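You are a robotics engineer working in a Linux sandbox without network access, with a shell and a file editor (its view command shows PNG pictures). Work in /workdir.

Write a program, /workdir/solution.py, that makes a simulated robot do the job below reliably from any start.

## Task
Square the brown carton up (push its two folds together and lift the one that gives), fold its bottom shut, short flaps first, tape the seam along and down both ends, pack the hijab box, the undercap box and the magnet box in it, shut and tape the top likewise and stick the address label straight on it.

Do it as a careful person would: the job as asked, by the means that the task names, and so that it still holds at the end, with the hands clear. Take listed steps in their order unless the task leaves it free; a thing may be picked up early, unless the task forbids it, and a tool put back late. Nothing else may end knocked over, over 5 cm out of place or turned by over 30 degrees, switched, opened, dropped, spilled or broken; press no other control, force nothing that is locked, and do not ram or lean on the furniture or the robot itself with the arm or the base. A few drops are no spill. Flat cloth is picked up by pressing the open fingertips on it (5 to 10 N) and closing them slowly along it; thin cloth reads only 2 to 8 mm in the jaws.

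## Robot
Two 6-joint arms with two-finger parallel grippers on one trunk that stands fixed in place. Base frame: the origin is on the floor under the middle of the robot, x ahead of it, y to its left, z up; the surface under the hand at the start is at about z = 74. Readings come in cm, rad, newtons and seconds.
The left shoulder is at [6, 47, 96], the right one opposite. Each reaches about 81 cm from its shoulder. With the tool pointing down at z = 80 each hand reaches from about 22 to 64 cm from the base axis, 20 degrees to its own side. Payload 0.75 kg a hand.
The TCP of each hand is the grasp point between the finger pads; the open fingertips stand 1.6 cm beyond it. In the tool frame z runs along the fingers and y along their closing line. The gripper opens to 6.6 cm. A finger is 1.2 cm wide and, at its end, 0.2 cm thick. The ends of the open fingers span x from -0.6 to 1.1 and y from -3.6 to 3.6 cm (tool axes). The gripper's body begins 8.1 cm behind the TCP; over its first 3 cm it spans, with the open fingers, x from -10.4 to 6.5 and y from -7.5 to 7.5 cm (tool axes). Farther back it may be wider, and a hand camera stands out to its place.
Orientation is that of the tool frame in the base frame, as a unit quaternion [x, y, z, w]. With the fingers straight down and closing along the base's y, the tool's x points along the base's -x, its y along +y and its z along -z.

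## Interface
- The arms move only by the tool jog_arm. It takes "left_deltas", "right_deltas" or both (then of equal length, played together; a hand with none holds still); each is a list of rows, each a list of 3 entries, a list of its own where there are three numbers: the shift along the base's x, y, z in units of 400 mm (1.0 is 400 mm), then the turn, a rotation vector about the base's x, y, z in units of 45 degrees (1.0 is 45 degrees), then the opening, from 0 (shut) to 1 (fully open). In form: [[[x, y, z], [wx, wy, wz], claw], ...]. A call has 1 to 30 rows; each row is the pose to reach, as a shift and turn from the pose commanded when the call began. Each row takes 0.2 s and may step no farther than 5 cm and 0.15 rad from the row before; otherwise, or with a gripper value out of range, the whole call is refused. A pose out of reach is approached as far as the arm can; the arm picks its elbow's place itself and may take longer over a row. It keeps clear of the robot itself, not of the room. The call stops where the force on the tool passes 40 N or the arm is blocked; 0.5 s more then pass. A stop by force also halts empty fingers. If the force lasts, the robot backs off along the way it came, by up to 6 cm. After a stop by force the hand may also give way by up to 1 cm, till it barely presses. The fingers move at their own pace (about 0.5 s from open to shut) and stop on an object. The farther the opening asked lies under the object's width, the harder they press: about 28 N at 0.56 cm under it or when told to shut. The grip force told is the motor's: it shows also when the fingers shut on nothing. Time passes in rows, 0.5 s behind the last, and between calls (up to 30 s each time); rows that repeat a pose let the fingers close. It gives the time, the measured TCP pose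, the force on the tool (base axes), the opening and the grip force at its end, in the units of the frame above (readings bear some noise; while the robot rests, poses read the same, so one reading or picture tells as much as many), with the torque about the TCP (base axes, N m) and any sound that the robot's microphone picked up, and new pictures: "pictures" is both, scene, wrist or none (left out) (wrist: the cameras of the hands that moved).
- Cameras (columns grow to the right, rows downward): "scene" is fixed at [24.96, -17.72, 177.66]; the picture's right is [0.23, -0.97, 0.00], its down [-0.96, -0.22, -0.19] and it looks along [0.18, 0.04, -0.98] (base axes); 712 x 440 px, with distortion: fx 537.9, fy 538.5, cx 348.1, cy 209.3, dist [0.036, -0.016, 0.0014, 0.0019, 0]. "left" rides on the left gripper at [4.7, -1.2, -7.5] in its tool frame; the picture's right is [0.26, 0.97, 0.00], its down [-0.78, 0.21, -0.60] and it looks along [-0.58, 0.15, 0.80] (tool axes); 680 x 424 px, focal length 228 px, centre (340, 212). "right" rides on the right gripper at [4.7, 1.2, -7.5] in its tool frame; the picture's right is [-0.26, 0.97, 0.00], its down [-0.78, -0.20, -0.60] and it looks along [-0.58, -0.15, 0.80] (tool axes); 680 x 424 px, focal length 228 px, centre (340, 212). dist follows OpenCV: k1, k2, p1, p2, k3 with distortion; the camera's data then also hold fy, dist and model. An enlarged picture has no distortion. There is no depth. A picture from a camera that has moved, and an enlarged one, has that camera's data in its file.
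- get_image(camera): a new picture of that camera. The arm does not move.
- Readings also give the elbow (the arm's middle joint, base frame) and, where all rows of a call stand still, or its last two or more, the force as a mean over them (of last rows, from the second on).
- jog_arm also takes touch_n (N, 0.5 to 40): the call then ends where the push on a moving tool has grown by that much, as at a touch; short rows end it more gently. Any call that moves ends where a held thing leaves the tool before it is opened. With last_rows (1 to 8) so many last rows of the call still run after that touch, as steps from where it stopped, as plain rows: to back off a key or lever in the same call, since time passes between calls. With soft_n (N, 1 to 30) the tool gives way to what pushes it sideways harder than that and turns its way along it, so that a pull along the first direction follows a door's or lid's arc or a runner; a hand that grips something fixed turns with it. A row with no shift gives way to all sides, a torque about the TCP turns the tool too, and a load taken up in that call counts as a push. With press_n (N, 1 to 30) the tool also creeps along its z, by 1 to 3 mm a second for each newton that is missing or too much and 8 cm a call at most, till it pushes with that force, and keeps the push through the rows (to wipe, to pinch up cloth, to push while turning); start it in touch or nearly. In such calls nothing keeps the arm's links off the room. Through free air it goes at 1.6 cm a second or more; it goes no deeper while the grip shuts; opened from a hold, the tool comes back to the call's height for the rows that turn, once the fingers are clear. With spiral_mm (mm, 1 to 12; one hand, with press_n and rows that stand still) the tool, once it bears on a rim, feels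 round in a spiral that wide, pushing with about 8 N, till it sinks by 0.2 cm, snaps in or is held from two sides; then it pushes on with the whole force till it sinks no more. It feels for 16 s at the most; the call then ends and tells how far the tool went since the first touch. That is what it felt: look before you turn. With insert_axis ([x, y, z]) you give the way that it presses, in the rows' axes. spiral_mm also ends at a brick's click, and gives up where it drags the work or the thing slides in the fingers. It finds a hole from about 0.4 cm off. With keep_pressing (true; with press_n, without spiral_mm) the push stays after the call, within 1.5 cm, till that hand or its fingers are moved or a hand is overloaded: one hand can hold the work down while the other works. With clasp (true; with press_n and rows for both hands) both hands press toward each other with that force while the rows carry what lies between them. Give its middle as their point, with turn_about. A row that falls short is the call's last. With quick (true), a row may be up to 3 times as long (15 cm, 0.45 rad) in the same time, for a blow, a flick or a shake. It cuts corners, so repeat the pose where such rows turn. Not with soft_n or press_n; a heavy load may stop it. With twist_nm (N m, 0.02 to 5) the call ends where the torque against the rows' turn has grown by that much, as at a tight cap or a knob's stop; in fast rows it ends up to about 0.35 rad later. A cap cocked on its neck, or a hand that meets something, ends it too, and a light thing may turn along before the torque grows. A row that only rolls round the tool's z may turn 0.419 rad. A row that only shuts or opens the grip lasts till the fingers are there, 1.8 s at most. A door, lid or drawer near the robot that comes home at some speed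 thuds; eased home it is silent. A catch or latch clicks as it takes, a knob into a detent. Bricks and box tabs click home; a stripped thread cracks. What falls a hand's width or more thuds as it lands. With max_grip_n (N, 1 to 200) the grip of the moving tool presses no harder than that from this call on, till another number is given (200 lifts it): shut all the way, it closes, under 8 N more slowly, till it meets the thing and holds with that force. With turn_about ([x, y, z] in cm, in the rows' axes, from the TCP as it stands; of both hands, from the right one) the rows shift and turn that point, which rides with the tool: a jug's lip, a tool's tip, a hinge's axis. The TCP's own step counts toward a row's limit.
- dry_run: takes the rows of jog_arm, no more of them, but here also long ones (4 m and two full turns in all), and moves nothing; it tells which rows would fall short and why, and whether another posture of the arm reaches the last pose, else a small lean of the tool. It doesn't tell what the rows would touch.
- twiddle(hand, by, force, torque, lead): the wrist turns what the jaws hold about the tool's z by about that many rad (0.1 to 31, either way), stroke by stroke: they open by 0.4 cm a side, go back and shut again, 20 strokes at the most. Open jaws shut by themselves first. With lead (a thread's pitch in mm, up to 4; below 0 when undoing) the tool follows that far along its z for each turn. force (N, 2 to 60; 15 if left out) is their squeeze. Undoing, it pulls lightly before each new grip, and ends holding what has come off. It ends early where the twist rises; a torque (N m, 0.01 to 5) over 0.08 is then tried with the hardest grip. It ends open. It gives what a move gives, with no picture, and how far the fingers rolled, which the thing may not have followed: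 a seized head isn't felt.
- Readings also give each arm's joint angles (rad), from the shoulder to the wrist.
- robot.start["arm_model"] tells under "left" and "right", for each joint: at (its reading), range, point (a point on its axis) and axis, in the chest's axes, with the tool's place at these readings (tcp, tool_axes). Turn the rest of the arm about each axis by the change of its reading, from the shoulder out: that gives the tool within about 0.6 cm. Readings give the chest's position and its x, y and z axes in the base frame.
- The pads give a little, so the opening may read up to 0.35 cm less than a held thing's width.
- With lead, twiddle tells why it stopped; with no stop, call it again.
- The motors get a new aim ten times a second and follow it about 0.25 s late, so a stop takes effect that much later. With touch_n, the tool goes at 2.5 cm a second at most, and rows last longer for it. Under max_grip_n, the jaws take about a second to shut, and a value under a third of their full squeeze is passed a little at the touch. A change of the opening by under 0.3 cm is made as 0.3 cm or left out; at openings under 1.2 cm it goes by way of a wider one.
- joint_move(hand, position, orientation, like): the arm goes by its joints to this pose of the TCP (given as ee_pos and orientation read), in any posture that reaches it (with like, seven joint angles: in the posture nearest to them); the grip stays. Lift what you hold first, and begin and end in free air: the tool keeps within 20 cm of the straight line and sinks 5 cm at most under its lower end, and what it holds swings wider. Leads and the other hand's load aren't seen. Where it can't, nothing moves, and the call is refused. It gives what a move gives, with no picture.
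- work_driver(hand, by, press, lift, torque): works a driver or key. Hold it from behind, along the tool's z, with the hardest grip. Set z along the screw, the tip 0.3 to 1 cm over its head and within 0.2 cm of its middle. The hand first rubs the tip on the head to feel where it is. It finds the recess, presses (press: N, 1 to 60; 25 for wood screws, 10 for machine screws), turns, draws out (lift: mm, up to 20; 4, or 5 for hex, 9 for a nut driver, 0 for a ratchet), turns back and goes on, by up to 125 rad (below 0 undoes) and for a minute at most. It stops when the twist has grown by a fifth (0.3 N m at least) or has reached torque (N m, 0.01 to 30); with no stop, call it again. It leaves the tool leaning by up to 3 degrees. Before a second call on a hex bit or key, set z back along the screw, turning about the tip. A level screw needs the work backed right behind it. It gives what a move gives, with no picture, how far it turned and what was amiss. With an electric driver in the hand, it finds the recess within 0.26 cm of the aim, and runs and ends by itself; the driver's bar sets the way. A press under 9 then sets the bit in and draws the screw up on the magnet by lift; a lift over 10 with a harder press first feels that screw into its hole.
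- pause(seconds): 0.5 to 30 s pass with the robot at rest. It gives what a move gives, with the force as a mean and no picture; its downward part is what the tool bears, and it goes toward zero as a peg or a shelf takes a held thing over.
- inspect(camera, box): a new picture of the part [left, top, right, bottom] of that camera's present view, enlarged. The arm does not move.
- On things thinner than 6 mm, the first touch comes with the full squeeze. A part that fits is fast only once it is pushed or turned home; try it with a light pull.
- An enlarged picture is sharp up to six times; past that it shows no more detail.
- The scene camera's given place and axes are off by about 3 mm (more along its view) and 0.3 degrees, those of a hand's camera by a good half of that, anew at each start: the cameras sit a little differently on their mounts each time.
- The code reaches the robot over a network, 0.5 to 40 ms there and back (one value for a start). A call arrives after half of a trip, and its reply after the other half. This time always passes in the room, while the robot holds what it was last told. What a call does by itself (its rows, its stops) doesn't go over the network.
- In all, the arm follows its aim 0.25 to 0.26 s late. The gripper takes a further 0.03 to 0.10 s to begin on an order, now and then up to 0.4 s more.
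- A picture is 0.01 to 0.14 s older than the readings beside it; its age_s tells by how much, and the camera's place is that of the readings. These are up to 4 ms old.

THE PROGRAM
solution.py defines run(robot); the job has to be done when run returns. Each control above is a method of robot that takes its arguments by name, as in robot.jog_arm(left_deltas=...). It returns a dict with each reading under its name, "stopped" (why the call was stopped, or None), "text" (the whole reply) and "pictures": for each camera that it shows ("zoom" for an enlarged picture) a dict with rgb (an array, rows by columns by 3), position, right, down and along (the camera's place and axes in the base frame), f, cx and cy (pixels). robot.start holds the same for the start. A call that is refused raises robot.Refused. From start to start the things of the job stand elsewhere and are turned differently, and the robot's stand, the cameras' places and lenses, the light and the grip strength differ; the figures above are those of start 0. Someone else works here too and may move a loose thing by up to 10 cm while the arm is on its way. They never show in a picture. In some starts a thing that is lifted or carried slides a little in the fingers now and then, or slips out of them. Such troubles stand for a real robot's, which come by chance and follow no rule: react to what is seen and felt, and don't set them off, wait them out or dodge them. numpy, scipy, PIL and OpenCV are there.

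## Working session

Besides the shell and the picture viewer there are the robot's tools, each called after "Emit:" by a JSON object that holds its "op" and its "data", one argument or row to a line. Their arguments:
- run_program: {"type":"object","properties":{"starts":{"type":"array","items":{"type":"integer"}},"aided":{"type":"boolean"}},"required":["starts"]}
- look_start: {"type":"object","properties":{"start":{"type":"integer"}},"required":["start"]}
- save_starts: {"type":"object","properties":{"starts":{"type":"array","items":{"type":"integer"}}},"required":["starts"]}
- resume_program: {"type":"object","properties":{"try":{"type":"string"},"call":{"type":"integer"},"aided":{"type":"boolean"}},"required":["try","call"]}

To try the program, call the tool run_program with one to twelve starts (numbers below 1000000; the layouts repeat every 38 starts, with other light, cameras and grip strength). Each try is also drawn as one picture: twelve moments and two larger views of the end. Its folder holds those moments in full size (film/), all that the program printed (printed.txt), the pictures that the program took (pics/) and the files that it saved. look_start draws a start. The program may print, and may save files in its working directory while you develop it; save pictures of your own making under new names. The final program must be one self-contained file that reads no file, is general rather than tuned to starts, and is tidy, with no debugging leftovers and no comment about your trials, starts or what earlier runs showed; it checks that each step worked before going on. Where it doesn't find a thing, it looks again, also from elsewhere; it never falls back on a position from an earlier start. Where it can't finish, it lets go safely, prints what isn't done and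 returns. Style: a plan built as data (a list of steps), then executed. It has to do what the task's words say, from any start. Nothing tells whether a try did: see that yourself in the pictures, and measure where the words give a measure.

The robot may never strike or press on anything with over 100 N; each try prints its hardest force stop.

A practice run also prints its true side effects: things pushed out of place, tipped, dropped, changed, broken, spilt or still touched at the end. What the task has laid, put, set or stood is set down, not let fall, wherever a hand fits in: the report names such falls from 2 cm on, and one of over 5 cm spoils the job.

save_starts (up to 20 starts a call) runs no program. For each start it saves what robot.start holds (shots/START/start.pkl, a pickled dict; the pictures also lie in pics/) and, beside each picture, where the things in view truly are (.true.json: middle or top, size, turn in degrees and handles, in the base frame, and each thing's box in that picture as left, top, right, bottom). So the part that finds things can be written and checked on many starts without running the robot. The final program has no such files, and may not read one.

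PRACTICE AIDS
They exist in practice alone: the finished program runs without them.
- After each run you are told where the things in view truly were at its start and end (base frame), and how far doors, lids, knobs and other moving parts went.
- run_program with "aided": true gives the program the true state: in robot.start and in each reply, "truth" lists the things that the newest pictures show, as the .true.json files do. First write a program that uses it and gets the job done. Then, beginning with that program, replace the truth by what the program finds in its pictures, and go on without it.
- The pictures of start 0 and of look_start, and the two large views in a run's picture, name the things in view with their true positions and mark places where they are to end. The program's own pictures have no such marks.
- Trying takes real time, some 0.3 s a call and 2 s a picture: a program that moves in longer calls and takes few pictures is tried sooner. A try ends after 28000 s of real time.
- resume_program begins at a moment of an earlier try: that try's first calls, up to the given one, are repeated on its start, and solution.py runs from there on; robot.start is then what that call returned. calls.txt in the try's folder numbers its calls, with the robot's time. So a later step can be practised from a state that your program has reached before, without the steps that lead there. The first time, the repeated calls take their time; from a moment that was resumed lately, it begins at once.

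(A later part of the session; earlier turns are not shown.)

Emit:
{"op": "run_program", "data": {
  "starts": [26,30,32,33,34,35,36,15],
  "aided": true
}}

```text
start 26: the program ran to its end; ended at 1410 s after 790 calls; force stops 0; side effects: none; picture: runs/185_start26/film.png
truly, at the start (base frame, cm): brown carton middle [49.2, -7.9, 74.2], turned -80.0 degrees; hijab box middle [61.2, 10.6, 75.9], turned -174.0 degrees; brown carton inside top [44.8, -8.7, 81.8], turned -80.0 degrees; undercap box middle [44.5, 12.5, 75.7], turned -58.0 degrees; magnet box middle [48.4, 27.4, 75.3], turned 30.0 degrees; address label middle [63.2, 29.5, 81.5], turned -126.0 degrees; brown carton back bottom flap middle [43.1, -24.2, 75.1], turned to 0.0 degrees (shut 90.0, open 0.0); brown carton front bottom flap middle [40.4, -9.5, 74.2], turned to 0.0 degrees (shut 90.0, open 0.0); brown carton left bottom flap middle [40.2, -6.0, 74.8], turned to 0.0 degrees (shut 90.0, open 0.0); brown carton back wall middle [51.8, -22.7, 75.1], turned to 178.0 degrees (shut 90.0, open 0.0); brown carton left wall middle [48.6, -4.4, 74.8], turned to 2.0 degrees (shut 90.0, open 0.0); brown carton back top flap middle [60.6, -21.1, 75.1], turned to 0.0 degrees (shut 90.0, open 0.0); brown carton front top flap middle [57.9, -6.3, 74.2], turned to 0.0 degrees (shut 90.0, open 0.0); brown carton left top flap middle [56.9, -2.9, 74.8], turned to 0.0 degrees (shut 90.0, open 0.0); red tape gun middle [55.2, -40.5, 76.9], turned 15.0 degrees; rung bracket middle [42.5, 40.5, 76.1], turned -94.0 degrees
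truly, at the end (base frame, cm): brown carton middle [47.7, -9.8, 79.2], turned -47.0 degrees; address label middle [44.2, -13.5, 84.5], turned -138.0 degrees; brown carton back top flap middle [39.6, -18.1, 84.3], turned to 90.1 degrees (shut 90.0, open 0.0); brown carton back wall middle [36.8, -20.7, 79.2], turned to 92.4 degrees (shut 90.0, open 0.0); brown carton left top flap middle [37.4, -9.7, 83.7], turned to 92.6 degrees (shut 90.0, open 0.0); rung bracket middle [42.5, 40.5, 76.1], turned -94.0 degrees; brown carton right top flap middle [47.1, -20.8, 83.6], turned to 94.5 degrees (shut 90.0, open 0.0); brown carton front top flap middle [44.9, -12.4, 84.3], turned to 90.1 degrees (shut 90.0, open 0.0); brown carton left wall middle [34.7, -7.0, 79.2], turned to 87.6 degrees (shut 90.0, open 0.0); rung bracket middle [48.3, 40.5, 76.1], turned -90.0 degrees; brown carton right wall middle [49.8, -23.5, 79.2], turned to 87.6 degrees (shut 90.0, open 0.0); rung bracket middle [54.1, 40.5, 76.1], turned -86.0 degrees; rung middle [56.5, 45.7, 75.9], turned 0.0 degrees; rung middle [56.5, 50.5, 75.9], turned 0.0 degrees; rung bracket middle [59.9, 40.5, 76.1], turned -94.0 degrees; rung rest middle [56.5, 50.5, 75.0], turned -90.0 degrees
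truly, parts that move: brown carton back bottom flap turns from 90 (shut) to 0 (open) degrees: 0 at the start, -1.5 to 90.4 on the way, 90 at the end; brown carton front bottom flap turns from 90 (shut) to 0 (open) degrees: 0 at the start, -1.5 to 90.4 on the way, 90 at the end; brown carton left bottom flap turns from 90 (shut) to 0 (open) degrees: 0 at the start, 0 to 154.7 on the way, 89.8 at the end; brown carton back wall turns from 90 (shut) to 0 (open) degrees: 178 at the start, 45 to 178 on the way, 92.4 at the end; brown carton left wall turns from 90 (shut) to 0 (open) degrees: 2 at the start, 2 to 135 on the way, 87.6 at the end; brown carton back top flap turns from 90 (shut) to 0 (open) degrees: 0 at the start, -68.6 to 90.4 on the way, 90.1 at the end; brown carton front top flap turns from 90 (shut) to 0 (open) degrees: 0 at the start, -83.7 to 90.4 on the way, 90.1 at the end; brown carton left top flap turns from 90 (shut) to 0 (open) degrees: 0 at the start, 0 to 153.4 on the way, 92.6 at the end
Trying to fold the long bottom flaps: the long flaps do not fold down.
Trying to tape the bottom: the left arm cannot reach that.
Trying to tape the bottom: the left arm cannot reach that.
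ALL DONE

start 30: the program ran to its end; ended at 520 s after 300 calls; force stops 0; side effects: none; picture: runs/185_start30/film.png
truly, at the start (base frame, cm): brown carton middle [40.5, -9.5, 74.2], turned -80.0 degrees; hijab box middle [42.9, 10.7, 75.9], turned -144.0 degrees; brown carton inside top [36.1, -10.3, 81.8], turned -80.0 degrees; undercap box middle [31.0, 24.4, 75.7], turned -91.0 degrees; magnet box middle [46.9, 27.0, 75.3], turned 4.0 degrees; address label middle [63.4, 16.5, 81.5], turned -124.0 degrees; brown carton left bottom flap middle [31.6, -7.6, 74.8], turned to 0.0 degrees (shut 90.0, open 0.0); brown carton front bottom flap middle [31.8, -11.1, 74.2], turned to 0.0 degrees (shut 90.0, open 0.0); brown carton left wall middle [39.9, -6.1, 74.8], turned to 2.0 degrees (shut 90.0, open 0.0); brown carton back bottom flap middle [34.4, -25.9, 75.1], turned to 0.0 degrees (shut 90.0, open 0.0); brown carton back wall middle [43.2, -24.3, 75.1], turned to 178.0 degrees (shut 90.0, open 0.0); brown carton left top flap middle [48.3, -4.6, 74.8], turned to 0.0 degrees (shut 90.0, open 0.0); brown carton front top flap middle [49.3, -8.0, 74.2], turned to 0.0 degrees (shut 90.0, open 0.0); brown carton back top flap middle [51.9, -22.7, 75.1], turned to 0.0 degrees (shut 90.0, open 0.0); rung bracket middle [32.5, 35.5, 76.1], turned -94.0 degrees; rung bracket middle [38.3, 35.5, 76.1], turned -90.0 degrees
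truly, at the end (base frame, cm): brown carton middle [40.4, -12.6, 74.2], turned -90.0 degrees; hijab box middle [47.8, 18.9, 75.9], turned 180.0 degrees; brown carton inside top [35.9, -12.6, 81.8], turned -90.0 degrees; undercap box middle [32.7, 26.8, 75.7], turned 14.0 degrees; magnet box middle [46.9, 27.0, 75.3], turned 4.0 degrees; address label middle [63.4, 16.5, 81.5], turned -124.0 degrees; rung bracket middle [32.5, 35.5, 76.1], turned -94.0 degrees; rung bracket middle [38.3, 35.5, 76.1], turned -90.0 degrees; rung bracket middle [44.1, 35.5, 76.1], turned -86.0 degrees; rung middle [46.5, 40.7, 75.9], turned 0.0 degrees; rung middle [46.5, 45.5, 75.9], turned 0.0 degrees; rung bracket middle [49.9, 35.5, 76.1], turned -94.0 degrees; rung rest middle [46.5, 45.5, 75.0], turned -90.0 degrees; brown carton right bottom flap middle [31.9, -31.1, 74.4], turned to 0.0 degrees (shut 90.0, open 0.0); rung middle [46.5, 50.3, 75.9], turned 0.0 degrees; red tape gun middle [53.2, -49.0, 76.9], turned 16.0 degrees
truly, parts that move: brown carton left bottom flap turns from 90 (shut) to 0 (open) degrees: 0 at the start, 0 to 0 on the way, 0 at the end; brown carton front bottom flap turns from 90 (shut) to 0 (open) degrees: 0 at the start, 0 to 0.1 on the way, 0.1 at the end; brown carton left wall turns from 90 (shut) to 0 (open) degrees: 2 at the start, 2 to 2 on the way, 2 at the end; brown carton back bottom flap turns from 90 (shut) to 0 (open) degrees: 0 at the start, 0 to 0 on the way, 0 at the end; brown carton back wall turns from 90 (shut) to 0 (open) degrees: 178 at the start, 178 to 178 on the way, 178 at the end; brown carton left top flap turns from 90 (shut) to 0 (open) degrees: 0 at the start, 0 to 0 on the way, 0 at the end; brown carton front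 top flap turns from 90 (shut) to 0 (open) degrees: 0 at the start, 0 to 0.1 on the way, 0.1 at the end; brown carton back top flap turns from 90 (shut) to 0 (open) degrees: 0 at the start, 0 to 0 on the way, 0 at the end
Trying to square the carton up: the flat carton does not open.
Trying to square the carton up: the flat carton does not open.
Trying to square the carton up: the flat carton does not open.
Trying to square the carton up: the flat carton does not open.
UNDONE square the carton up

start 32: the program ran to its end; ended at 1284 s after 689 calls; force stops 0; side effects: none; picture: runs/185_start32/film.png
truly, at the start (base frame, cm): brown carton middle [33.1, -23.1, 74.2], turned -85.0 degrees; hijab box middle [42.7, 3.0, 75.9], turned 176.0 degrees; brown carton inside top [28.6, -23.5, 81.8], turned -85.0 degrees; undercap box middle [36.2, 13.9, 75.7], turned 10.0 degrees; magnet box middle [46.5, 14.6, 75.3], turned -86.0 degrees; address label middle [58.0, 12.1, 81.5], turned -64.0 degrees; brown carton left wall middle [32.8, -19.6, 74.8], turned to 2.0 degrees (shut 90.0, open 0.0); brown carton left top flap middle [41.2, -18.8, 74.8], turned to 0.0 degrees (shut 90.0, open 0.0); brown carton front top flap middle [41.9, -22.3, 74.2], turned to 0.0 degrees (shut 90.0, open 0.0); brown carton left bottom flap middle [24.3, -20.4, 74.8], turned to 0.0 degrees (shut 90.0, open 0.0); brown carton front bottom flap middle [24.2, -23.9, 74.2], turned to 0.0 degrees (shut 90.0, open 0.0); brown carton back wall middle [34.4, -38.0, 75.1], turned to 178.0 degrees (shut 90.0, open 0.0); brown carton back top flap middle [43.3, -37.2, 75.1], turned to 0.0 degrees (shut 90.0, open 0.0); brown carton back bottom flap middle [25.6, -38.8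, 75.1], turned to 0.0 degrees (shut 90.0, open 0.0); label feeder middle [60.4, 13.2, 77.7], turned -64.0 degrees; rung bracket middle [32.5, 30.5, 76.1], turned -94.0 degrees
truly, at the end (base frame, cm): brown carton middle [42.3, -10.3, 79.2], turned -47.0 degrees; address label middle [39.0, -13.8, 84.5], turned -137.0 degrees; rung bracket middle [32.5, 30.5, 76.1], turned -94.0 degrees; rung bracket middle [38.3, 30.5, 76.1], turned -90.0 degrees; rung bracket middle [44.1, 30.5, 76.1], turned -86.0 degrees; rung middle [46.5, 35.7, 75.9], turned 0.0 degrees; rung middle [46.5, 40.5, 75.9], turned 0.0 degrees; rung middle [46.5, 45.3, 75.9], turned 0.0 degrees; rung rest middle [46.5, 40.5, 75.0], turned -90.0 degrees; rung bracket middle [49.9, 30.5, 76.1], turned -94.0 degrees; red tape gun middle [53.7, -55.5, 76.9], turned 18.0 degrees; brown carton right top flap middle [41.9, -21.3, 83.7], turned to 92.6 degrees (shut 90.0, open 0.0); brown carton back top flap middle [34.3, -18.7, 84.3], turned to 90.2 degrees (shut 90.0, open 0.0); brown carton back wall middle [31.6, -21.3, 79.2], turned to 92.4 degrees (shut 90.0, open 0.0); brown carton right wall middle [44.6, -24.0, 79.2], turned to 87.6 degrees (shut 90.0, open 0.0); rung bracket middle [55.7, 30.5, 76.1], turned -90.0 degrees
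truly, parts that move: brown carton left wall turns from 90 (shut) to 0 (open) degrees: 2 at the start, 2 to 135 on the way, 87.6 at the end; brown carton left top flap turns from 90 (shut) to 0 (open) degrees: 0 at the start, 0 to 151.9 on the way, 91.7 at the end; brown carton front top flap turns from 90 (shut) to 0 (open) degrees: 0 at the start, -73.6 to 90.4 on the way, 90.1 at the end; brown carton left bottom flap turns from 90 (shut) to 0 (open) degrees: 0 at the start, 0 to 154.4 on the way, 89.8 at the end; brown carton front bottom flap turns from 90 (shut) to 0 (open) degrees: 0 at the start, -1.5 to 90.4 on the way, 90 at the end; brown carton back wall turns from 90 (shut) to 0 (open) degrees: 178 at the start, 45 to 178 on the way, 92.4 at the end; brown carton back top flap turns from 90 (shut) to 0 (open) degrees: 0 at the start, -72.3 to 90.4 on the way, 90.2 at the end; brown carton back bottom flap turns from 90 (shut) to 0 (open) degrees: 0 at the start, -1.5 to 90.5 on the way, 90 at the end
Trying to move the boxes out of the way: the magnet box is no longer where it was.
ALL DONE

start 33: the program ran to its end; ended at 548 s after 258 calls; force stops 3, the hardest at 43 N; side effects: none; picture: runs/185_start33/film.png
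truly, at the start (base frame, cm): brown carton middle [44.0, -10.5, 74.2], turned -90.0 degrees; hijab box middle [36.2, 6.2, 75.9], turned 179.0 degrees; brown carton inside top [39.5, -10.5, 81.8], turned -90.0 degrees; undercap box middle [36.0, 16.8, 75.7], turned -3.0 degrees; magnet box middle [47.8, 5.0, 75.3], turned 88.0 degrees; address label middle [56.0, 19.0, 81.5], turned -90.0 degrees; label feeder middle [58.6, 19.0, 77.7], turned -90.0 degrees; brown carton left wall middle [44.0, -7.0, 74.8], turned to 2.0 degrees (shut 90.0, open 0.0); brown carton left bottom flap middle [35.5, -7.0, 74.8], turned to 0.0 degrees (shut 90.0, open 0.0); rung bracket middle [38.3, 35.5, 76.1], turned -90.0 degrees; rung bracket middle [44.1, 35.5, 76.1], turned -86.0 degrees; rung bracket middle [32.5, 35.5, 76.1], turned -94.0 degrees; brown carton left top flap middle [52.5, -7.0, 74.8], turned to 0.0 degrees (shut 90.0, open 0.0); brown carton front bottom flap middle [35.1, -10.5, 74.2], turned to 0.0 degrees (shut 90.0, open 0.0); rung bracket middle [49.9, 35.5, 76.1], turned -94.0 degrees; brown carton front top flap middle [52.9, -10.5, 74.2], turned to 0.0 degrees (shut 90.0, open 0.0)
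truly, at the end (base frame, cm): brown carton middle [25.2, -15.4, 86.6], turned -51.0 degrees; hijab box middle [43.5, 27.0, 75.9], turned -164.0 degrees; brown carton inside top [31.2, -10.6, 91.1], turned -51.0 degrees; undercap box middle [30.5, 26.0, 75.7], turned -103.0 degrees; magnet box middle [40.1, 17.7, 75.3], turned -164.0 degrees; address label middle [56.0, 19.0, 81.5], turned -90.0 degrees; rung bracket middle [32.5, 35.5, 76.1], turned -94.0 degrees; rung bracket middle [38.3, 35.5, 76.1], turned -90.0 degrees; rung bracket middle [44.1, 35.5, 76.1], turned -86.0 degrees; rung middle [46.5, 40.7, 75.9], turned 0.0 degrees; rung middle [46.5, 45.5, 75.9], turned 0.0 degrees; rung bracket middle [49.9, 35.5, 76.1], turned -94.0 degrees; rung rest middle [46.5, 45.5, 75.0], turned -90.0 degrees; rung middle [46.5, 50.3, 75.9], turned 0.0 degrees; red tape gun middle [47.4, -51.6, 76.9], turned 10.0 degrees; brown carton left bottom flap middle [24.3, -2.1, 95.1], turned to 0.1 degrees (shut 90.0, open 0.0)
truly, parts that move: brown carton left wall turns from 90 (shut) to 0 (open) degrees: 2 at the start, 2 to 135 on the way, 88.3 at the end; brown carton left bottom flap turns from 90 (shut) to 0 (open) degrees: 0 at the start, 0 to 0.1 on the way, 0.1 at the end; brown carton left top flap turns from 90 (shut) to 0 (open) degrees: 0 at the start, 0 to 0 on the way, -0 at the end; brown carton front bottom flap turns from 90 (shut) to 0 (open) degrees: 0 at the start, 0 to 2.4 on the way, 1 at the end; brown carton front top flap turns from 90 (shut) to 0 (open) degrees: 0 at the start, 0 to 1.3 on the way, 1.3 at the end; brown carton back bottom flap turns from 90 (shut) to 0 (open) degrees: 0 at the start, 0 to 0 on the way, 0 at the end; brown carton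 back wall turns from 90 (shut) to 0 (open) degrees: 178 at the start, 45 to 178 on the way, 91.7 at the end; brown carton back top flap turns from 90 (shut) to 0 (open) degrees: 0 at the start, 0 to 1.1 on the way, 1.1 at the end
Trying to fold the short bottom flaps: the arm stopped (a pose was out of reach).
Trying to fold the short bottom flaps: the arm stopped (stopped in row 5 (left hand): the force on the tool passed its limit at 42 N (the readings are from after the stop) (hand on the robot's body); the commanded pose is now the measured one).
Trying to fold the short bottom flaps: the arm stopped (stopped in row 5 (left hand): the force on the tool passed its limit at 43 N (the readings are from after the stop) (hand on the robot's body); the commanded pose is now the measured one).
Trying to fold the short bottom flaps: the arm stopped (stopped in row 5 (left hand): the force on the tool passed its limit at 42 N (the readings are from after the stop) (hand on the robot's body); the commanded pose is now the measured one).
UNDONE fold the short bottom flaps

start 34: the program ran to its end; ended at 1318 s after 707 calls; force stops 0; side effects: none; picture: runs/185_start34/film.png
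truly, at the start (base frame, cm): brown carton middle [47.3, -12.2, 74.2], turned -128.0 degrees; hijab box middle [42.8, 9.6, 75.9], turned -21.0 degrees; brown carton inside top [43.8, -9.4, 81.8], turned -128.0 degrees; undercap box middle [33.6, 21.7, 75.7], turned -133.0 degrees; magnet box middle [45.2, 25.0, 75.3], turned 35.0 degrees; address label middle [58.6, 20.6, 81.5], turned -124.0 degrees; rung bracket middle [38.3, 35.5, 76.1], turned -90.0 degrees; rung bracket middle [44.1, 35.5, 76.1], turned -86.0 degrees; rung bracket middle [32.5, 35.5, 76.1], turned -94.0 degrees; rung bracket middle [49.9, 35.5, 76.1], turned -94.0 degrees; brown carton back bottom flap middle [31.1, -18.5, 75.1], turned to 0.0 degrees (shut 90.0, open 0.0); label feeder middle [60.8, 19.1, 77.7], turned -124.0 degrees; rung middle [46.5, 40.7, 75.9], turned 0.0 degrees; brown carton back wall middle [38.1, -24.0, 75.1], turned to 178.0 degrees (shut 90.0, open 0.0); brown carton front bottom flap middle [40.3, -6.7, 74.2], turned to 0.0 degrees (shut 90.0, open 0.0); rung bracket middle [55.7, 35.5, 76.1], turned -90.0 degrees
truly, at the end (base frame, cm): brown carton middle [42.4, -10.1, 79.2], turned -47.0 degrees; address label middle [39.3, -14.0, 84.5], turned -136.0 degrees; rung bracket middle [32.5, 35.5, 76.1], turned -94.0 degrees; rung bracket middle [38.3, 35.5, 76.1], turned -90.0 degrees; rung bracket middle [44.1, 35.5, 76.1], turned -86.0 degrees; rung middle [46.5, 40.7, 75.9], turned 0.0 degrees; rung middle [46.5, 45.5, 75.9], turned 0.0 degrees; rung bracket middle [49.9, 35.5, 76.1], turned -94.0 degrees; red tape gun middle [49.8, -46.7, 76.9], turned 7.0 degrees; rung rest middle [46.5, 45.5, 75.0], turned -90.0 degrees; rung middle [46.5, 50.3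, 75.9], turned 0.0 degrees; brown carton right top flap middle [42.0, -21.1, 83.7], turned to 92.8 degrees (shut 90.0, open 0.0); brown carton back top flap middle [34.4, -18.4, 84.3], turned to 89.9 degrees (shut 90.0, open 0.0); rung bracket middle [55.7, 35.5, 76.1], turned -90.0 degrees; brown carton back wall middle [31.6, -21.0, 79.2], turned to 92.4 degrees (shut 90.0, open 0.0); brown carton right wall middle [44.7, -23.8, 79.2], turned to 87.6 degrees (shut 90.0, open 0.0)
truly, parts that move: brown carton back bottom flap turns from 90 (shut) to 0 (open) degrees: 0 at the start, -1.5 to 90.4 on the way, 90 at the end; brown carton back wall turns from 90 (shut) to 0 (open) degrees: 178 at the start, 45 to 178 on the way, 92.4 at the end; brown carton front bottom flap turns from 90 (shut) to 0 (open) degrees: 0 at the start, -1.5 to 90.5 on the way, 90 at the end; brown carton back top flap turns from 90 (shut) to 0 (open) degrees: 0 at the start, -72.1 to 90.4 on the way, 89.9 at the end; brown carton left bottom flap turns from 90 (shut) to 0 (open) degrees: 0 at the start, 0 to 156.3 on the way, 90.4 at the end; brown carton left wall turns from 90 (shut) to 0 (open) degrees: 2 at the start, 2 to 135 on the way, 87.6 at the end; brown carton left top flap turns from 90 (shut) to 0 (open) degrees: 0 at the start, 0 to 155.3 on the way, 94 at the end; brown carton front top flap turns from 90 (shut) to 0 (open) degrees: 0 at the start, -73.7 to 90.2 on the way, 90 at the end
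ALL DONE

start 35: the program ran to its end; ended at 1257 s after 687 calls; force stops 0; side effects: none; picture: runs/185_start35/film.png
truly, at the start (base frame, cm): brown carton middle [38.6, -20.6, 74.2], turned -79.0 degrees; hijab box middle [39.7, 0.9, 75.9], turned -87.0 degrees; brown carton inside top [34.3, -21.4, 81.8], turned -79.0 degrees; undercap box middle [46.5, 15.4, 75.7], turned -104.0 degrees; magnet box middle [32.7, 13.7, 75.3], turned 136.0 degrees; address label middle [56.0, 1.4, 81.5], turned -97.0 degrees; brown carton left bottom flap middle [29.6, -18.8, 74.8], turned to 0.0 degrees (shut 90.0, open 0.0); brown carton front bottom flap middle [29.9, -22.3, 74.2], turned to 0.0 degrees (shut 90.0, open 0.0); brown carton back bottom flap middle [32.9, -37.0, 75.1], turned to 0.0 degrees (shut 90.0, open 0.0); brown carton left wall middle [38.0, -17.1, 74.8], turned to 2.0 degrees (shut 90.0, open 0.0); brown carton back wall middle [41.6, -35.3, 75.1], turned to 178.0 degrees (shut 90.0, open 0.0); rung bracket middle [32.5, 25.5, 76.1], turned -94.0 degrees; rung bracket middle [38.3, 25.5, 76.1], turned -90.0 degrees; label feeder middle [58.6, 1.1, 77.7], turned -97.0 degrees; brown carton left top flap middle [46.3, -15.5, 74.8], turned to 0.0 degrees (shut 90.0, open 0.0); brown carton front top flap middle [47.4, -18.8, 74.2], turned to 0.0 degrees (shut 90.0, open 0.0)
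truly, at the end (base frame, cm): brown carton middle [42.2, -10.2, 79.3], turned -47.0 degrees; address label middle [39.2, -13.5, 84.5], turned -135.0 degrees; rung bracket middle [32.5, 25.5, 76.1], turned -94.0 degrees; rung bracket middle [38.3, 25.5, 76.1], turned -90.0 degrees; red tape gun middle [46.7, -58.5, 76.9], turned 22.0 degrees; rung middle [46.5, 35.5, 75.9], turned 0.0 degrees; rung middle [46.5, 40.3, 75.9], turned 0.0 degrees; rung middle [46.5, 30.7, 75.9], turned 0.0 degrees; rung bracket middle [44.1, 25.5, 76.1], turned -86.0 degrees; rung rest middle [46.5, 35.5, 75.0], turned -90.0 degrees; rung bracket middle [49.9, 25.5, 76.1], turned -94.0 degrees; brown carton right top flap middle [41.8, -21.1, 83.9], turned to 90.9 degrees (shut 90.0, open 0.0); brown carton back top flap middle [34.2, -18.6, 84.3], turned to 90.0 degrees (shut 90.0, open 0.0); brown carton back wall middle [31.5, -21.2, 79.2], turned to 92.5 degrees (shut 90.0, open 0.0); brown carton right wall middle [44.5, -23.8, 79.2], turned to 87.5 degrees (shut 90.0, open 0.0); rung bracket middle [55.7, 25.5, 76.1], turned -90.0 degrees
truly, parts that move: brown carton left bottom flap turns from 90 (shut) to 0 (open) degrees: 0 at the start, 0 to 153.5 on the way, 89.7 at the end; brown carton front bottom flap turns from 90 (shut) to 0 (open) degrees: 0 at the start, -1.5 to 90.4 on the way, 90 at the end; brown carton back bottom flap turns from 90 (shut) to 0 (open) degrees: 0 at the start, -1.4 to 90.4 on the way, 90 at the end; brown carton left wall turns from 90 (shut) to 0 (open) degrees: 2 at the start, 2 to 135 on the way, 87.5 at the end; brown carton back wall turns from 90 (shut) to 0 (open) degrees: 178 at the start, 45 to 178 on the way, 92.5 at the end; brown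 carton left top flap turns from 90 (shut) to 0 (open) degrees: 0 at the start, 0 to 149.6 on the way, 90.5 at the end; brown carton front top flap turns from 90 (shut) to 0 (open) degrees: 0 at the start, -73.2 to 90.3 on the way, 90.1 at the end; brown carton back top flap turns from 90 (shut) to 0 (open) degrees: 0 at the start, -72.2 to 90.4 on the way, 90 at the end
ALL DONE

start 36: the program ran to its end; ended at 1220 s after 653 calls; force stops 0; side effects: none; picture: runs/185_start36/film.png
truly, at the start (base frame, cm): hijab box middle [32.9, -2.3, 75.9], turned -128.0 degrees; brown carton inside top [43.6, -18.3, 81.8], turned -93.0 degrees; undercap box middle [49.5, 9.3, 75.7], turned -29.0 degrees; magnet box middle [41.8, 20.3, 75.3], turned 91.0 degrees; address label middle [63.0, 6.8, 81.5], turned -80.0 degrees; brown carton back bottom flap middle [38.3, -33.0, 75.1], turned to 0.0 degrees (shut 90.0, open 0.0); brown carton back wall middle [47.1, -33.5, 75.1], turned to 178.0 degrees (shut 90.0, open 0.0); brown carton front bottom flap middle [39.1, -18.0, 74.2], turned to 0.0 degrees (shut 90.0, open 0.0); brown carton left bottom flap middle [39.7, -14.5, 74.8], turned to 0.0 degrees (shut 90.0, open 0.0); brown carton left wall middle [48.2, -15.0, 74.8], turned to 2.0 degrees (shut 90.0, open 0.0); brown carton back top flap middle [56.0, -34.0, 75.1], turned to 0.0 degrees (shut 90.0, open 0.0); brown carton front top flap middle [56.9, -19.0, 74.2], turned to 0.0 degrees (shut 90.0, open 0.0); brown carton left top flap middle [56.7, -15.5, 74.8], turned to 0.0 degrees (shut 90.0, open 0.0); red tape gun middle [48.6, -53.3, 76.9], turned 2.0 degrees; rung bracket middle [32.5, 30.5, 76.1], turned -94.0 degrees; rung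 bracket middle [38.3, 30.5, 76.1], turned -90.0 degrees
truly, at the end (base frame, cm): brown carton middle [42.3, -10.1, 79.2], turned -47.0 degrees; address label middle [39.5, -13.6, 84.5], turned -137.0 degrees; rung bracket middle [32.5, 30.5, 76.1], turned -94.0 degrees; rung bracket middle [38.3, 30.5, 76.1], turned -90.0 degrees; rung bracket middle [44.1, 30.5, 76.1], turned -86.0 degrees; rung middle [46.5, 35.7, 75.9], turned 0.0 degrees; rung middle [46.5, 40.5, 75.9], turned 0.0 degrees; red tape gun middle [48.0, -53.4, 76.9], turned 10.0 degrees; rung middle [46.5, 45.3, 75.9], turned 0.0 degrees; rung rest middle [46.5, 40.5, 75.0], turned -90.0 degrees; rung bracket middle [49.9, 30.5, 76.1], turned -94.0 degrees; brown carton right top flap middle [41.8, -21.0, 83.8], turned to 91.5 degrees (shut 90.0, open 0.0); brown carton back top flap middle [34.3, -18.4, 84.3], turned to 90.1 degrees (shut 90.0, open 0.0); brown carton back wall middle [31.5, -21.0, 79.2], turned to 92.5 degrees (shut 90.0, open 0.0); rung bracket middle [55.7, 30.5, 76.1], turned -90.0 degrees; brown carton right wall middle [44.6, -23.7, 79.2], turned to 87.5 degrees (shut 90.0, open 0.0)
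truly, parts that move: brown carton back bottom flap turns from 90 (shut) to 0 (open) degrees: 0 at the start, -1.5 to 90.5 on the way, 90 at the end; brown carton back wall turns from 90 (shut) to 0 (open) degrees: 178 at the start, 45 to 178 on the way, 92.5 at the end; brown carton front bottom flap turns from 90 (shut) to 0 (open) degrees: 0 at the start, -1.5 to 90.4 on the way, 90 at the end; brown carton left bottom flap turns from 90 (shut) to 0 (open) degrees: 0 at the start, 0 to 151.7 on the way, 89.7 at the end; brown carton left wall turns from 90 (shut) to 0 (open) degrees: 2 at the start, 2 to 135 on the way, 87.5 at the end; brown carton back top flap turns from 90 (shut) to 0 (open) degrees: 0 at the start, -71.8 to 90.4 on the way, 90.1 at the end; brown carton front top flap turns from 90 (shut) to 0 (open) degrees: 0 at the start, -72.1 to 90.3 on the way, 90.1 at the end; brown carton left top flap turns from 90 (shut) to 0 (open) degrees: 0 at the start, 0 to 150.5 on the way, 91.1 at the end
ALL DONE

start 15: the program ran to its end; ended at 1193 s after 680 calls; force stops 0; side effects: none; picture: runs/185_start15/film.png
truly, at the start (base frame, cm): hijab box middle [44.4, 4.9, 75.9], turned 1.0 degrees; brown carton inside top [44.5, -10.5, 81.8], turned -90.0 degrees; undercap box middle [62.8, 6.3, 75.7], turned 146.0 degrees; magnet box middle [48.5, 26.1, 75.3], turned -59.0 degrees; address label middle [61.0, 19.0, 81.5], turned -90.0 degrees; rung bracket middle [37.5, 35.5, 76.1], turned -94.0 degrees; rung bracket middle [43.3, 35.5, 76.1], turned -90.0 degrees; brown carton back bottom flap middle [40.1, -25.5, 75.1], turned to 0.0 degrees (shut 90.0, open 0.0); brown carton front bottom flap middle [40.1, -10.5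, 74.2], turned to 0.0 degrees (shut 90.0, open 0.0); rung bracket middle [49.1, 35.5, 76.1], turned -86.0 degrees; brown carton left bottom flap middle [40.5, -7.0, 74.8], turned to 0.0 degrees (shut 90.0, open 0.0); brown carton right bottom flap middle [40.5, -29.0, 74.4], turned to -0.0 degrees (shut 90.0, open 0.0); rung bracket middle [54.9, 35.5, 76.1], turned -94.0 degrees; label feeder middle [63.6, 19.0, 77.7], turned -90.0 degrees; brown carton back wall middle [49.0, -25.5, 75.1], turned to 178.0 degrees (shut 90.0, open 0.0); brown carton left wall middle [49.0, -7.0, 74.8], turned to 2.0 degrees (shut 90.0, open 0.0)
truly, at the end (base frame, cm): brown carton middle [42.7, 1.0, 79.2], turned -50.0 degrees; hijab box middle [51.6, 9.7, 75.9], turned -3.0 degrees; undercap box middle [48.3, 18.3, 75.7], turned -119.0 degrees; magnet box middle [51.4, 26.3, 75.3], turned 150.0 degrees; address label middle [61.0, 19.0, 81.5], turned -90.0 degrees; brown carton back top flap middle [29.3, -10.7, 87.3], turned to -39.4 degrees (shut 90.0, open 0.0); rung bracket middle [37.5, 35.5, 76.1], turned -94.0 degrees; rung bracket middle [43.3, 35.5, 76.1], turned -90.0 degrees; brown carton left top flap middle [29.7, 4.4, 87.7], turned to 0.0 degrees (shut 90.0, open 0.0); rung bracket middle [49.1, 35.5, 76.1], turned -86.0 degrees; brown carton back wall middle [31.2, -9.2, 79.2], turned to 91.0 degrees (shut 90.0, open 0.0); rung middle [51.5, 40.7, 75.9], turned 0.0 degrees; rung middle [51.5, 45.5, 75.9], turned 0.0 degrees; rung bracket middle [54.9, 35.5, 76.1], turned -94.0 degrees; rung rest middle [51.5, 45.5, 75.0], turned -90.0 degrees; rung middle [51.5, 50.3, 75.9], turned 0.0 degrees
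truly, parts that move: brown carton back bottom flap turns from 90 (shut) to 0 (open) degrees: 0 at the start, -1 to 90.4 on the way, 90 at the end; brown carton front bottom flap turns from 90 (shut) to 0 (open) degrees: 0 at the start, -1.5 to 90.4 on the way, 90.2 at the end; brown carton left bottom flap turns from 90 (shut) to 0 (open) degrees: 0 at the start, 0 to 164.4 on the way, 90 at the end; brown carton right bottom flap turns from 90 (shut) to 0 (open) degrees: -0 at the start, -0.1 to 151.9 on the way, 89.9 at the end; brown carton back wall turns from 90 (shut) to 0 (open) degrees: 178 at the start, 45 to 178 on the way, 91 at the end; brown carton left wall turns from 90 (shut) to 0 (open) degrees: 2 at the start, 2 to 135 on the way, 89 at the end; brown carton left top flap turns from 90 (shut) to 0 (open) degrees: 0 at the start, 0 to 0 on the way, 0 at the end; brown carton front top flap turns from 90 (shut) to 0 (open) degrees: 0 at the start, -74.2 to 2.3 on the way, -41.2 at the end
Trying to pack the hijab box: there is no room for the boxes beside the carton.
Trying to pack the hijab box: there is no room for the boxes beside the carton.
Trying to pack the hijab box: there is no room for the boxes beside the carton.
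Trying to pack the hijab box: there is no room for the boxes beside the carton.
UNDONE pack the hijab box
```

```bash
cd /workdir; ./lg 185_start30 150 | sed -n '/>> 2/,$p' | head -24; echo; ./lg 185_start33 190 | sed -n '/>> 1/,$p' | grep -v "find_boxes\|look_closely" | head -50
```

```text
>> 2 square the carton up call 115 t=174
   flat [40.6 -9.5 -79] TRUE [40.5 -9.5 -80]
   flat [41.2 -9.5 -80.3] TRUE [40.5 -9.5 -80]
   flat [40.6 -11.8 -89.8] TRUE [40.4 -12.6 -90]
   flat [40.6 -12.6 -90.2] TRUE [40.4 -12.6 -90]
   flat [40.6 -11.8 -89.8] TRUE [40.4 -12.6 -90]
   flat [40.7 -12.8 -89.8] TRUE [40.4 -12.6 -90]
   flat [40.6 -11.9 -89.6] TRUE [40.4 -12.6 -90]
   flat [40.6 -12.6 -90.1] TRUE [40.4 -12.6 -90]
   flat [40.6 -11.8 -89.9] TRUE [40.4 -12.6 -90]
   flat [40.6 -12.6 -90.1] TRUE [40.4 -12.6 -90]
   flat [40.6 -11.9 -89.7] TRUE [40.4 -12.6 -90]
   flat [40.6 -12.8 -89.9] TRUE [40.4 -12.6 -90]
   flat [40.6 -11.9 -89.7] TRUE [40.4 -12.6 -90]
   flat [40.6 -12.6 -90.2] TRUE [40.4 -12.6 -90]
XX call 165 Trouble(the flat carton does not open) square_up:1660
   flat [40.6 -11.9 -89.7] TRUE [40.4 -12.6 -90]
   flat [40.6 -12.6 -90] TRUE [40.4 -12.6 -90]
   flat [40.6 -11.9 -89.7] TRUE [40.4 -12.6 -90]
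   flat [40.5 -12.7 -89.5] TRUE [40.4 -12.6 -90]
   flat [40.6 -11.9 -89.6] TRUE [40.4 -12.6 -90]
   flat [40.7 -12.8 -89.9] TRUE [40.4 -12.6 -90]
   flat [40.6 -11.9 -89.6] TRUE [40.4 -12.6 -90]
   flat [40.6 -12.6 -90.2] TRUE [40.4 -12.6 -90]

>> 1 move the boxes out of the way call 72 t=123
   choose_parking [37 -4 -49] [41 -10 -73] h [0 0] [43.5 27 195] u [0 -2.8] [30.5 27 255] m [15 0] [40.5 18 15]
   hold_now hijab box [0 0 0] 0 0.91
   hold_now undercap box [0.5 0 -0.2] -0.3 0.71
   hold_now magnet box [-0.3 0 0.7] -2.9 0.72
>> 2 square the carton up call 139 t=218
   flat [43.9 -10.5 -90.1] TRUE [44 -10.5 -90]
   flat [44 -10.6 -90.4] TRUE [44 -10.5 -90]
   flat [41.2 -10.9 -92] TRUE [41.2 -10.9 -91]
   flat [41.2 -10.9 -92] TRUE [41.2 -10.9 -91]
   lying ([42.9 -13.6 -95.5] 70) TRUE [43.2 -8 -94] {lw: 49 rw: 49 bw: 131} (74.2 0)
   lying ([42.5 -10.8 -91.5] 90) TRUE [42.3 -11.6 -92] {rbf: 0 rw: 93} (74.2 0)
>> 3 stand the carton bottom up call 189 t=321
   lying ([42.6 -10.8 -91.5] 90) TRUE [42.3 -11.6 -92] {rbf: 0 rw: 93} (74.2 0)
   confirm [-0.1 0 0] 0 0.62 0.63
   squeeze 5 missing -0.1 F [0.8 4.5 -0.8] [-0.1 -5.8 -0.2] lag [0.1 0.1] give 0.23 0.19
   stand ([31.4 -10.7 -51.2] (0 0 0 0 0)) TRUE [31.1 -10.6 -51] {rbf: 0 fbf: 1 rw: 88} (86.6 90)
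>> 4 fold the short bottom flaps call 206 t=364
   stand ([31.4 -10.7 -51.2] (0 0 0 0 0)) TRUE [31.1 -10.6 -51] {rbf: 0 fbf: 1 rw: 88} (86.6 90)
   confirm [-0.1 0.1 0] -1 0.5 0.51
   !! call 212  left hand out of reach approached as far as the arm can: row 5 (row 5: the arm would meet the robots body; short by 1.3 cm and 0 rad)
XX call 212 Trouble(the arm stopped (a pose was out of reach)) move:436 < move_carton:1679 < shift_carton:1780 < fold_short_flaps:1804
   !! call 213  left hand out of reach approached as far as the arm can: row 1 (row 1: the arm would meet the robots body; short by 1.2 cm and 0.017 rad)
   stand ([31.4 -10.7 -51.2] (0 0 0 0 0)) TRUE [31.1 -10.6 -51] {rbf: 0 fbf: 1 rw: 88} (86.6 90)
   confirm [-0.1 0.1 0] -1 0.5 0.52
   !! call 225 stopped in row 5 (left hand): the force on the tool passed its limit at 42 N (hand on the robots body) 
XX call 225 Trouble("the arm stopped (stopped in row 5 (left hand): the force on the tool passed its limit at 42 N (hand on the robots body))") move:436 < move_carton:1679 < shift_carton:178
   stand ([31.4 -10.7 -51.2] (0 0 0 0 0)) TRUE [31.1 -10.6 -51] {rbf: 0 fbf: 1 rw: 88} (86.6 90)
   confirm [-0.1 0.1 0] -1 0.49 0.5
   !! call 238 stopped in row 5 (left hand): the force on the tool passed its limit at 43 N (hand on the robots body) 
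XX call 238 Trouble("the arm stopped (stopped in row 5 (left hand): the force on the tool passed its limit at 43 N (hand on the robots body))") move:436 < move_carton:1679 < shift_carton:178
   stand ([31.4 -10.7 -51.2] (0 0 0 0 0)) TRUE [31.1 -10.6 -51] {rbf: 0 fbf: 1 rw: 88} (86.6 90)
   confirm [-0 0.1 0] -1 0.52 0.51
   !! call 251 stopped in row 5 (left hand): the force on the tool passed its limit at 42 N (hand on the robots body) 
XX call 251 Trouble("the arm stopped (stopped in row 5 (left hand): the force on the tool passed its limit at 42 N (hand on the robots body))") move:436 < move_carton:1679 < shift_carton:178
END [fold the short bottom flaps] 547.9
```

```bash
cd /workdir; ./lg 185_start15 210 | grep -E "^>>|choose_parking|find_boxes|XX|nudge|look_closely" | head -32; cat src/70_parking.py
```

```text
>> 0 find the things call 0 t=0
>> 1 move the boxes out of the way call 57 t=78
   find_boxes h [44.6 5.2 -179.2] T ([44.4 4.9 75.9] 1) u [63 6.7 146.2] T ([62.8 6.3 75.7] 146) m [48.8 26.5 -54.8] T ([48.5 26.1 75.3] -59)
   nudge_box left tip [61.6 7.8 77.4] shift [-6.6 2.4 0] press 6 end [56.5 9.1 146.2] z [5.6 -1 -8.2]
   find_boxes h [44.6 5.3 -179.4] T ([44.4 4.9 75.9] 1) u [56.6 9.4 147.6] T ([56.4 9 75.7] 148) m [48.8 26.5 120.2] T ([48.5 26.1 75.3] -59)
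   nudge_box left tip [55 10.3 77.4] shift [-5.4 4.5 0] press 6 end [51.3 13.9 147.6] z [1.7 -1.2 -9.8]
   find_boxes h [44.6 5.3 -179.2] T ([44.4 4.9 75.9] 1) u [51.4 14.2 148.1] T ([51.1 13.7 75.7] 148) m [48.8 26.5 120.8] T ([48.5 26.1 75.3] -59)
   choose_parking [37 -4 -49] [41 -10 -73] m [0 0] [51.5 26 330] u [15 -2.8] [48.5 18 60] h [15 0] [51.5 9 0]
   look_closely magnet box [48.6 26 120.8] exp [48.8 26.5 120.8] TRUE ([48.5 26.1 75.3] -59 0)
   look_closely undercap box [51 13.5 -32.6] exp [51.4 14.2 -31.9] TRUE ([51.1 13.7 75.7] 148 0)
   look_closely hijab box [44.4 4.7 0.8] exp [44.6 5.3 0.8] TRUE ([44.4 4.9 75.9] 1 0)
   find_boxes h [51.1 9.4 -180.3] T ([50.9 9 75.9] 0) u [48.6 18.8 61.8] T ([48.3 18.3 75.7] -119) m [51.7 26.7 151.8] T ([51.4 26.3 75.3] 150)
>> 2 square the carton up call 156 t=238
>> 3 stand the carton bottom up call 316 t=538
>> 4 fold the short bottom flaps call 333 t=582
>> 5 fold the long bottom flaps call 350 t=640
>> 6 tape the bottom call 388 t=720
>> 7 see that the tape gun is back call 481 t=884
>> 8 see that the boxes are out of the way call 483 t=888
   find_boxes h [51.3 9.8 177] T ([51.6 9.7 75.9] -3) u [48.2 18.1 60.9] T ([48.3 18.3 75.7] -119) m [51.7 26.7 152.3] T ([51.4 26.3 75.3] 150)
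>> 9 turn the carton over call 498 t=906
>> 10 spread the long top flaps call 525 t=962
>> 11 pack the hijab box call 556 t=1030
   find_boxes h [51.3 9.8 175.9] T ([51.6 9.7 75.9] -3) u [48.2 18.2 61.3] T ([48.3 18.3 75.7] -119) m [51.3 26 150.4] T ([51.4 26.3 75.3] 150)
XX call 593 Trouble(there is no room for the boxes beside the carton) choose_parking:2661 < g:3019 < make_room:2683 < pack:2730
   find_boxes h [51.3 9.7 175.4] T ([51.6 9.7 75.9] -3) u [48.2 18.2 61.1] T ([48.3 18.3 75.7] -119) m [51.3 26 151.2] T ([51.4 26.3 75.3] 150)
XX call 621 Trouble(there is no room for the boxes beside the carton) choose_parking:2661 < g:3019 < make_room:2683 < pack:2730
   find_boxes h [51.2 9.9 175.8] T ([51.6 9.7 75.9] -3) u [48.2 18.2 60.9] T ([48.3 18.3 75.7] -119) m [51.3 26 150.8] T ([51.4 26.3 75.3] 150)
XX call 649 Trouble(there is no room for the boxes beside the carton) choose_parking:2661 < g:3019 < make_room:2683 < pack:2730
   find_boxes h [51.3 9.9 175.6] T ([51.6 9.7 75.9] -3) u [48.2 18.2 61.2] T ([48.3 18.3 75.7] -119) m [51.2 25.9 151.1] T ([51.4 26.3 75.3] 150)
XX call 677 Trouble(there is no room for the boxes beside the carton) choose_parking:2661 < g:3019 < make_room:2683 < pack:2730
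# --------------------------------------------------------------------------------------------
# Making room: the boxes wait where they are out of the way and can be taken to be packed
# --------------------------------------------------------------------------------------------

# How far the fingers are tilted along the box, and how far along it they hold it.
Grasp = namedtuple('Grasp', 'tilt along')
SPREAD = 34


def take(count, things):
    return list(itertools.islice(things, count))


def on_box(box, grasp, place=Place(0, 0, 0)):
    return Pose(place.at(grasp.along, 0, box.size[2] - 0.6), lean(place.u, grasp.tilt), 1)


def packing_grasp(box):
    """The grasp that keeps the hand's camera inside the wall when the box lies across the carton."""
    return Grasp(22, min(3.0, box.size[0] / 2 - 3.2))


def descent_points(pose):
    return np.vstack([outer_points(moved(pose, up * Z)) for up in (0, 5)])


def can_reach(job, pose, without, spare=0.4, hand='left'):
    """Whether a hand can come down to a pose."""
    if slack(hand, pose) < 3.5:
        return False
    points = descent_points(pose)
    return (job.room.clearance(points, without) > spare and points[:, 2].min() > TABLE + 0.2
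            and best_posture(hand, [moved(pose, 6 * Z), pose])[1] > -0.03)


def possible_grasps(job, box, place, without):
    """The grasps that take a box from a place, each with the way round that it goes with."""
    far = box.size[0] / 2 - 2.2
    for spare, tilt, along, way in itertools.product((1.0, 0.4), (0, 15, -15, 28, -28, 40), (0, -far, far),
                                                     place.both_ways()):
        if can_reach(job, on_box(box, Grasp(tilt, along), way), without, spare):
            yield Grasp(tilt, along), way


def footprint(box, step=1.4):
    length, width, _ = box.size
    return grid((-length / 2, length / 2), (-width / 2, width / 2), 1, step).reshape(-1, 3)


# Where the fingertip begins, its shift, how hard it presses down, and where that brings the box.
Nudge = namedtuple('Nudge', 'tip shift press end')


def nudges(box, start):
    """The ways for a fingertip to move a box: by pushing against a side, or by bearing on its top."""
    length, width, height = box.size
    spread = (length ** 2 + width ** 2) / 12
    for distance, side in itertools.product((2, 4, 7, 10), (0, 90, 180, 270)):
        way, half = heading(start.yaw + side), (width if side % 180 else length) / 2
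        for offset in length * vec(-0.35, -0.15, 0, 0.15, 0.35) if side % 180 and distance < 5 else (0,):
            share = distance / (spread + offset ** 2)
            x, y, _ = start.at() + spread * share * way
            yield Nudge(start.at(up=1.2) + offset * np.cross(Z, way) - (half + 1.8) * way, (distance + 1.3) * way,
                        0, Place(x, y, start.yaw - math.degrees(offset * share)))
    for distance, way in itertools.product((4, 7, 10, 13), map(heading, range(0, 360, 20))):
        x, y, _ = start.at() + distance * way
        # Borne on too near its leading edge, the box would tip over it.
        lead = (vec(length, width) / 2 - 0.9 * height) * (way @ start.axes)[:2]
        yield Nudge(start.at(*lead, height), distance * way, 6, Place(x, y, start.yaw))


def nudging_plan(job, box):
    """An arm, its pose and a nudge that bring a box within the left hand's grasp, or nearer to it."""
    def ease(place):
        return (len(take(6, possible_grasps(job, box, place, [box.name])))
                + min(10, max(slack('left', on_box(box, Grasp(28, 0), way)) for way in place.both_ways())))

    start, options = job.boxes[box], []
    for nudge in nudges(box, start):
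        swept = np.vstack([start.toward(nudge.end, share).world(footprint(box)) for share in (0.3, 0.6, 1)])
        if job.room.clearance(swept, [box.name]) > 0.6 and job.room.elbow_room(swept).min() > 0.5:
            options.append((ease(nudge.end) - norm(nudge.shift) / 6 - nudge.press / 2, nudge))
    least = ease(start) - 3
    for _, nudge in sorted((option for option in options if option[0] > least), key=lambda option: -option[0]):
        tilts, touched = ((12, 24, 35), [box.name]) if nudge.press else ((15, 30, 45, 58), [])
        for tilt, arm, swing, roll in itertools.product(tilts, job.body.arms, (0, 25, -25, 50, -50), (0, 90, -90)):
            pose = tip_at(nudge.tip, lean(heading(bearing(nudge.tip - SHOULDER[arm.hand]) + swing), tilt, roll), 0)
            if (can_reach(job, pose, touched, hand=arm.hand)
                    and can_reach(job, moved(pose, nudge.shift), [box.name], hand=arm.hand)):
                return arm, pose, nudge
    return None


def open_carton(place):
    return Block(place, 2 * END, 2 * (SIDE + FLAP * sin_cos(SPREAD)[0]), UPRIGHT + FLAP)


def needed_points(job):
    """The low points that the carton and the hands take up until the boxes are packed."""
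    points = [standing_points(job, job.standing)]
    if job.rim != UPRIGHT:
        points.append(flipping_points(job, job.flipping))
    if job.rim is None:
        slide = [job.carton.toward(job.squaring, share) for share in np.linspace(0, 1, 6)]
        points += [squaring_points(job, job.squaring)] + [flat_points(place) for place in slide]
    points = np.vstack(points)
    return points[points[:, 2] < TABLE + 4.8]


class Spots:
    """The places where a box could wait if it were the only one: its own first, then the roomiest.

    margin is the room to keep where a touch would do no harm: to the carton and the other boxes.
    """

    def __init__(self, job, box, margin):
        room, needed = job.room, spatial.cKDTree(needed_points(job)[:, :2])
        self.box, self.margin, hold = box, margin, on_box(box, packing_grasp(box))
        self.body, self.hand = Place(0, 0, 0).world(footprint(box)), descent_points(hold)
        self.places = np.array(job.boxes[box].both_ways() + list(itertools.product(
            np.arange(26.5, 58), np.arange(6, 42), range(0, 360, 15))))
        self.spare = np.full(len(self.places), 1.0)
        self._need(4.0, [hold.p - WRIST_TO_TCP * hold.R[:, 2]],
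                   lambda wrists: ARM_LENGTH - np.linalg.norm(wrists - SHOULDER['left'], axis=-1))
        self._need(0.5, self.body, room.elbow_room)
        self._need(0.7, self.body, partial(room.distances, without=MOVABLE))
        self._need(margin, self.hand, partial(block_distance, open_carton(job.standing)))
        self._need(0.5, self.hand, partial(room.distances, without=MOVABLE))
        self._need(0.6 + 0.6 * margin, Place(0, 0, 0).world(footprint(box, 0.7)),
                   lambda points: needed.query(points[..., :2], distance_upper_bound=3)[0])
        own = (self.places[:, :2] == job.boxes[box][:2]).all(axis=1)
        away = np.linalg.norm(self.places[:, :2] - job.standing[:2], axis=1)
        order = np.argsort(-(9 * own + self.spare + away / 100))
        self.places = self.places[np.r_[order[:50], order[50::1 + len(order) // 600]]]

    def _world(self, points):
        (x, y, z), (middle_x, middle_y, yaw) = np.transpose(points), self.places.T[..., None]
        sin, cos = np.sin(np.radians(yaw)), np.cos(np.radians(yaw))
        return np.stack(np.broadcast_arrays(middle_x + x * cos - y * sin, middle_y + x * sin + y * cos, z),
                        axis=-1)

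    def _need(self, least, points, distance):
        spare = np.minimum(self.spare, distance(self._world(points)).min(axis=1) - least)
        self.places, self.spare = self.places[spare > 0], spare[spare > 0]

    def clear_of(self, blocks, with_fingers=False):
        """For each block, which spots keep the box clear of it."""
        points = self._world(np.vstack([self.body, self.hand[with_fingers & (self.hand[:, 2] < TABLE + 6)]]))
        return np.array([block_distance(block, points).min(axis=1) > 0.7 + self.margin / 2 for block in blocks],
                        bool).reshape(len(blocks), len(points))


class Parking:
    """A search for moves that bring the boxes to spots where none blocks the hand's way to another."""

    def __init__(self, job, boxes, margin):
        self.job, self.spots, self.together = job, {box: Spots(job, box, margin) for box in boxes}, {}
        for first, later in itertools.combinations(boxes, 2):
            blocks = [Block(Place(*place), *later.size) for place in self.spots[later].places]
            self.together[later, first] = self.spots[first].clear_of(blocks, with_fingers=True)
            self.together[first, later] = self.together[later, first].T

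    def plan(self):
        return self._moves({box: np.ones(len(spots.places), bool) for box, spots in self.spots.items()})

    def _goals(self, box, options):
        """The spots that are free for a box now, each with the options that it leaves to the others."""
        blocks = [self.job.room.blocks[other.name] for other in self.job.boxes if other != box]
        for index in np.flatnonzero(options[box] & self.spots[box].clear_of(blocks).all(axis=0)):
            left = {other: options[other] & self.together[box, other][index] for other in options if other != box}
            if all(map(np.any, left.values())) and all(self.together[a, b][np.ix_(left[a], left[b])].any()
                                                       for a, b in itertools.combinations(left, 2)):
                yield Place(*self.spots[box].places[index]), left

    def _moves(self, options):
        """The moves, or None. options tells which spots are open to each box that still needs one."""
        job = self.job
        for box in options:
            start, tried = job.boxes[box], []
            grasps = take(6, possible_grasps(job, box, start, [box.name]))
            for goal, left in self._goals(box, options):
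                stays, hold = goal.near(start, 0.01, 0.01), on_box(box, packing_grasp(box), goal)
                if len(tried) == 10 or not (stays or grasps):
                    break
                if (any(goal.near(place, 1.5, 20) for place in tried)
                        or best_posture('left', [moved(hold, 6 * Z), hold])[1] < 0.05):
                    continue
                moves = ((box, grasp, way, end) for grasp, way in grasps for end in goal.both_ways()
                         if can_reach(job, on_box(box, grasp, end), [box.name]))
                moves = [] if stays else take(1, moves)
                if stays or moves:
                    tried.append(goal)
                    note_box(job, box, goal)
                    rest = self._moves(left)
                    note_box(job, box, start)
                    if rest is not None:
                        return moves + rest
        return None if options else []
```

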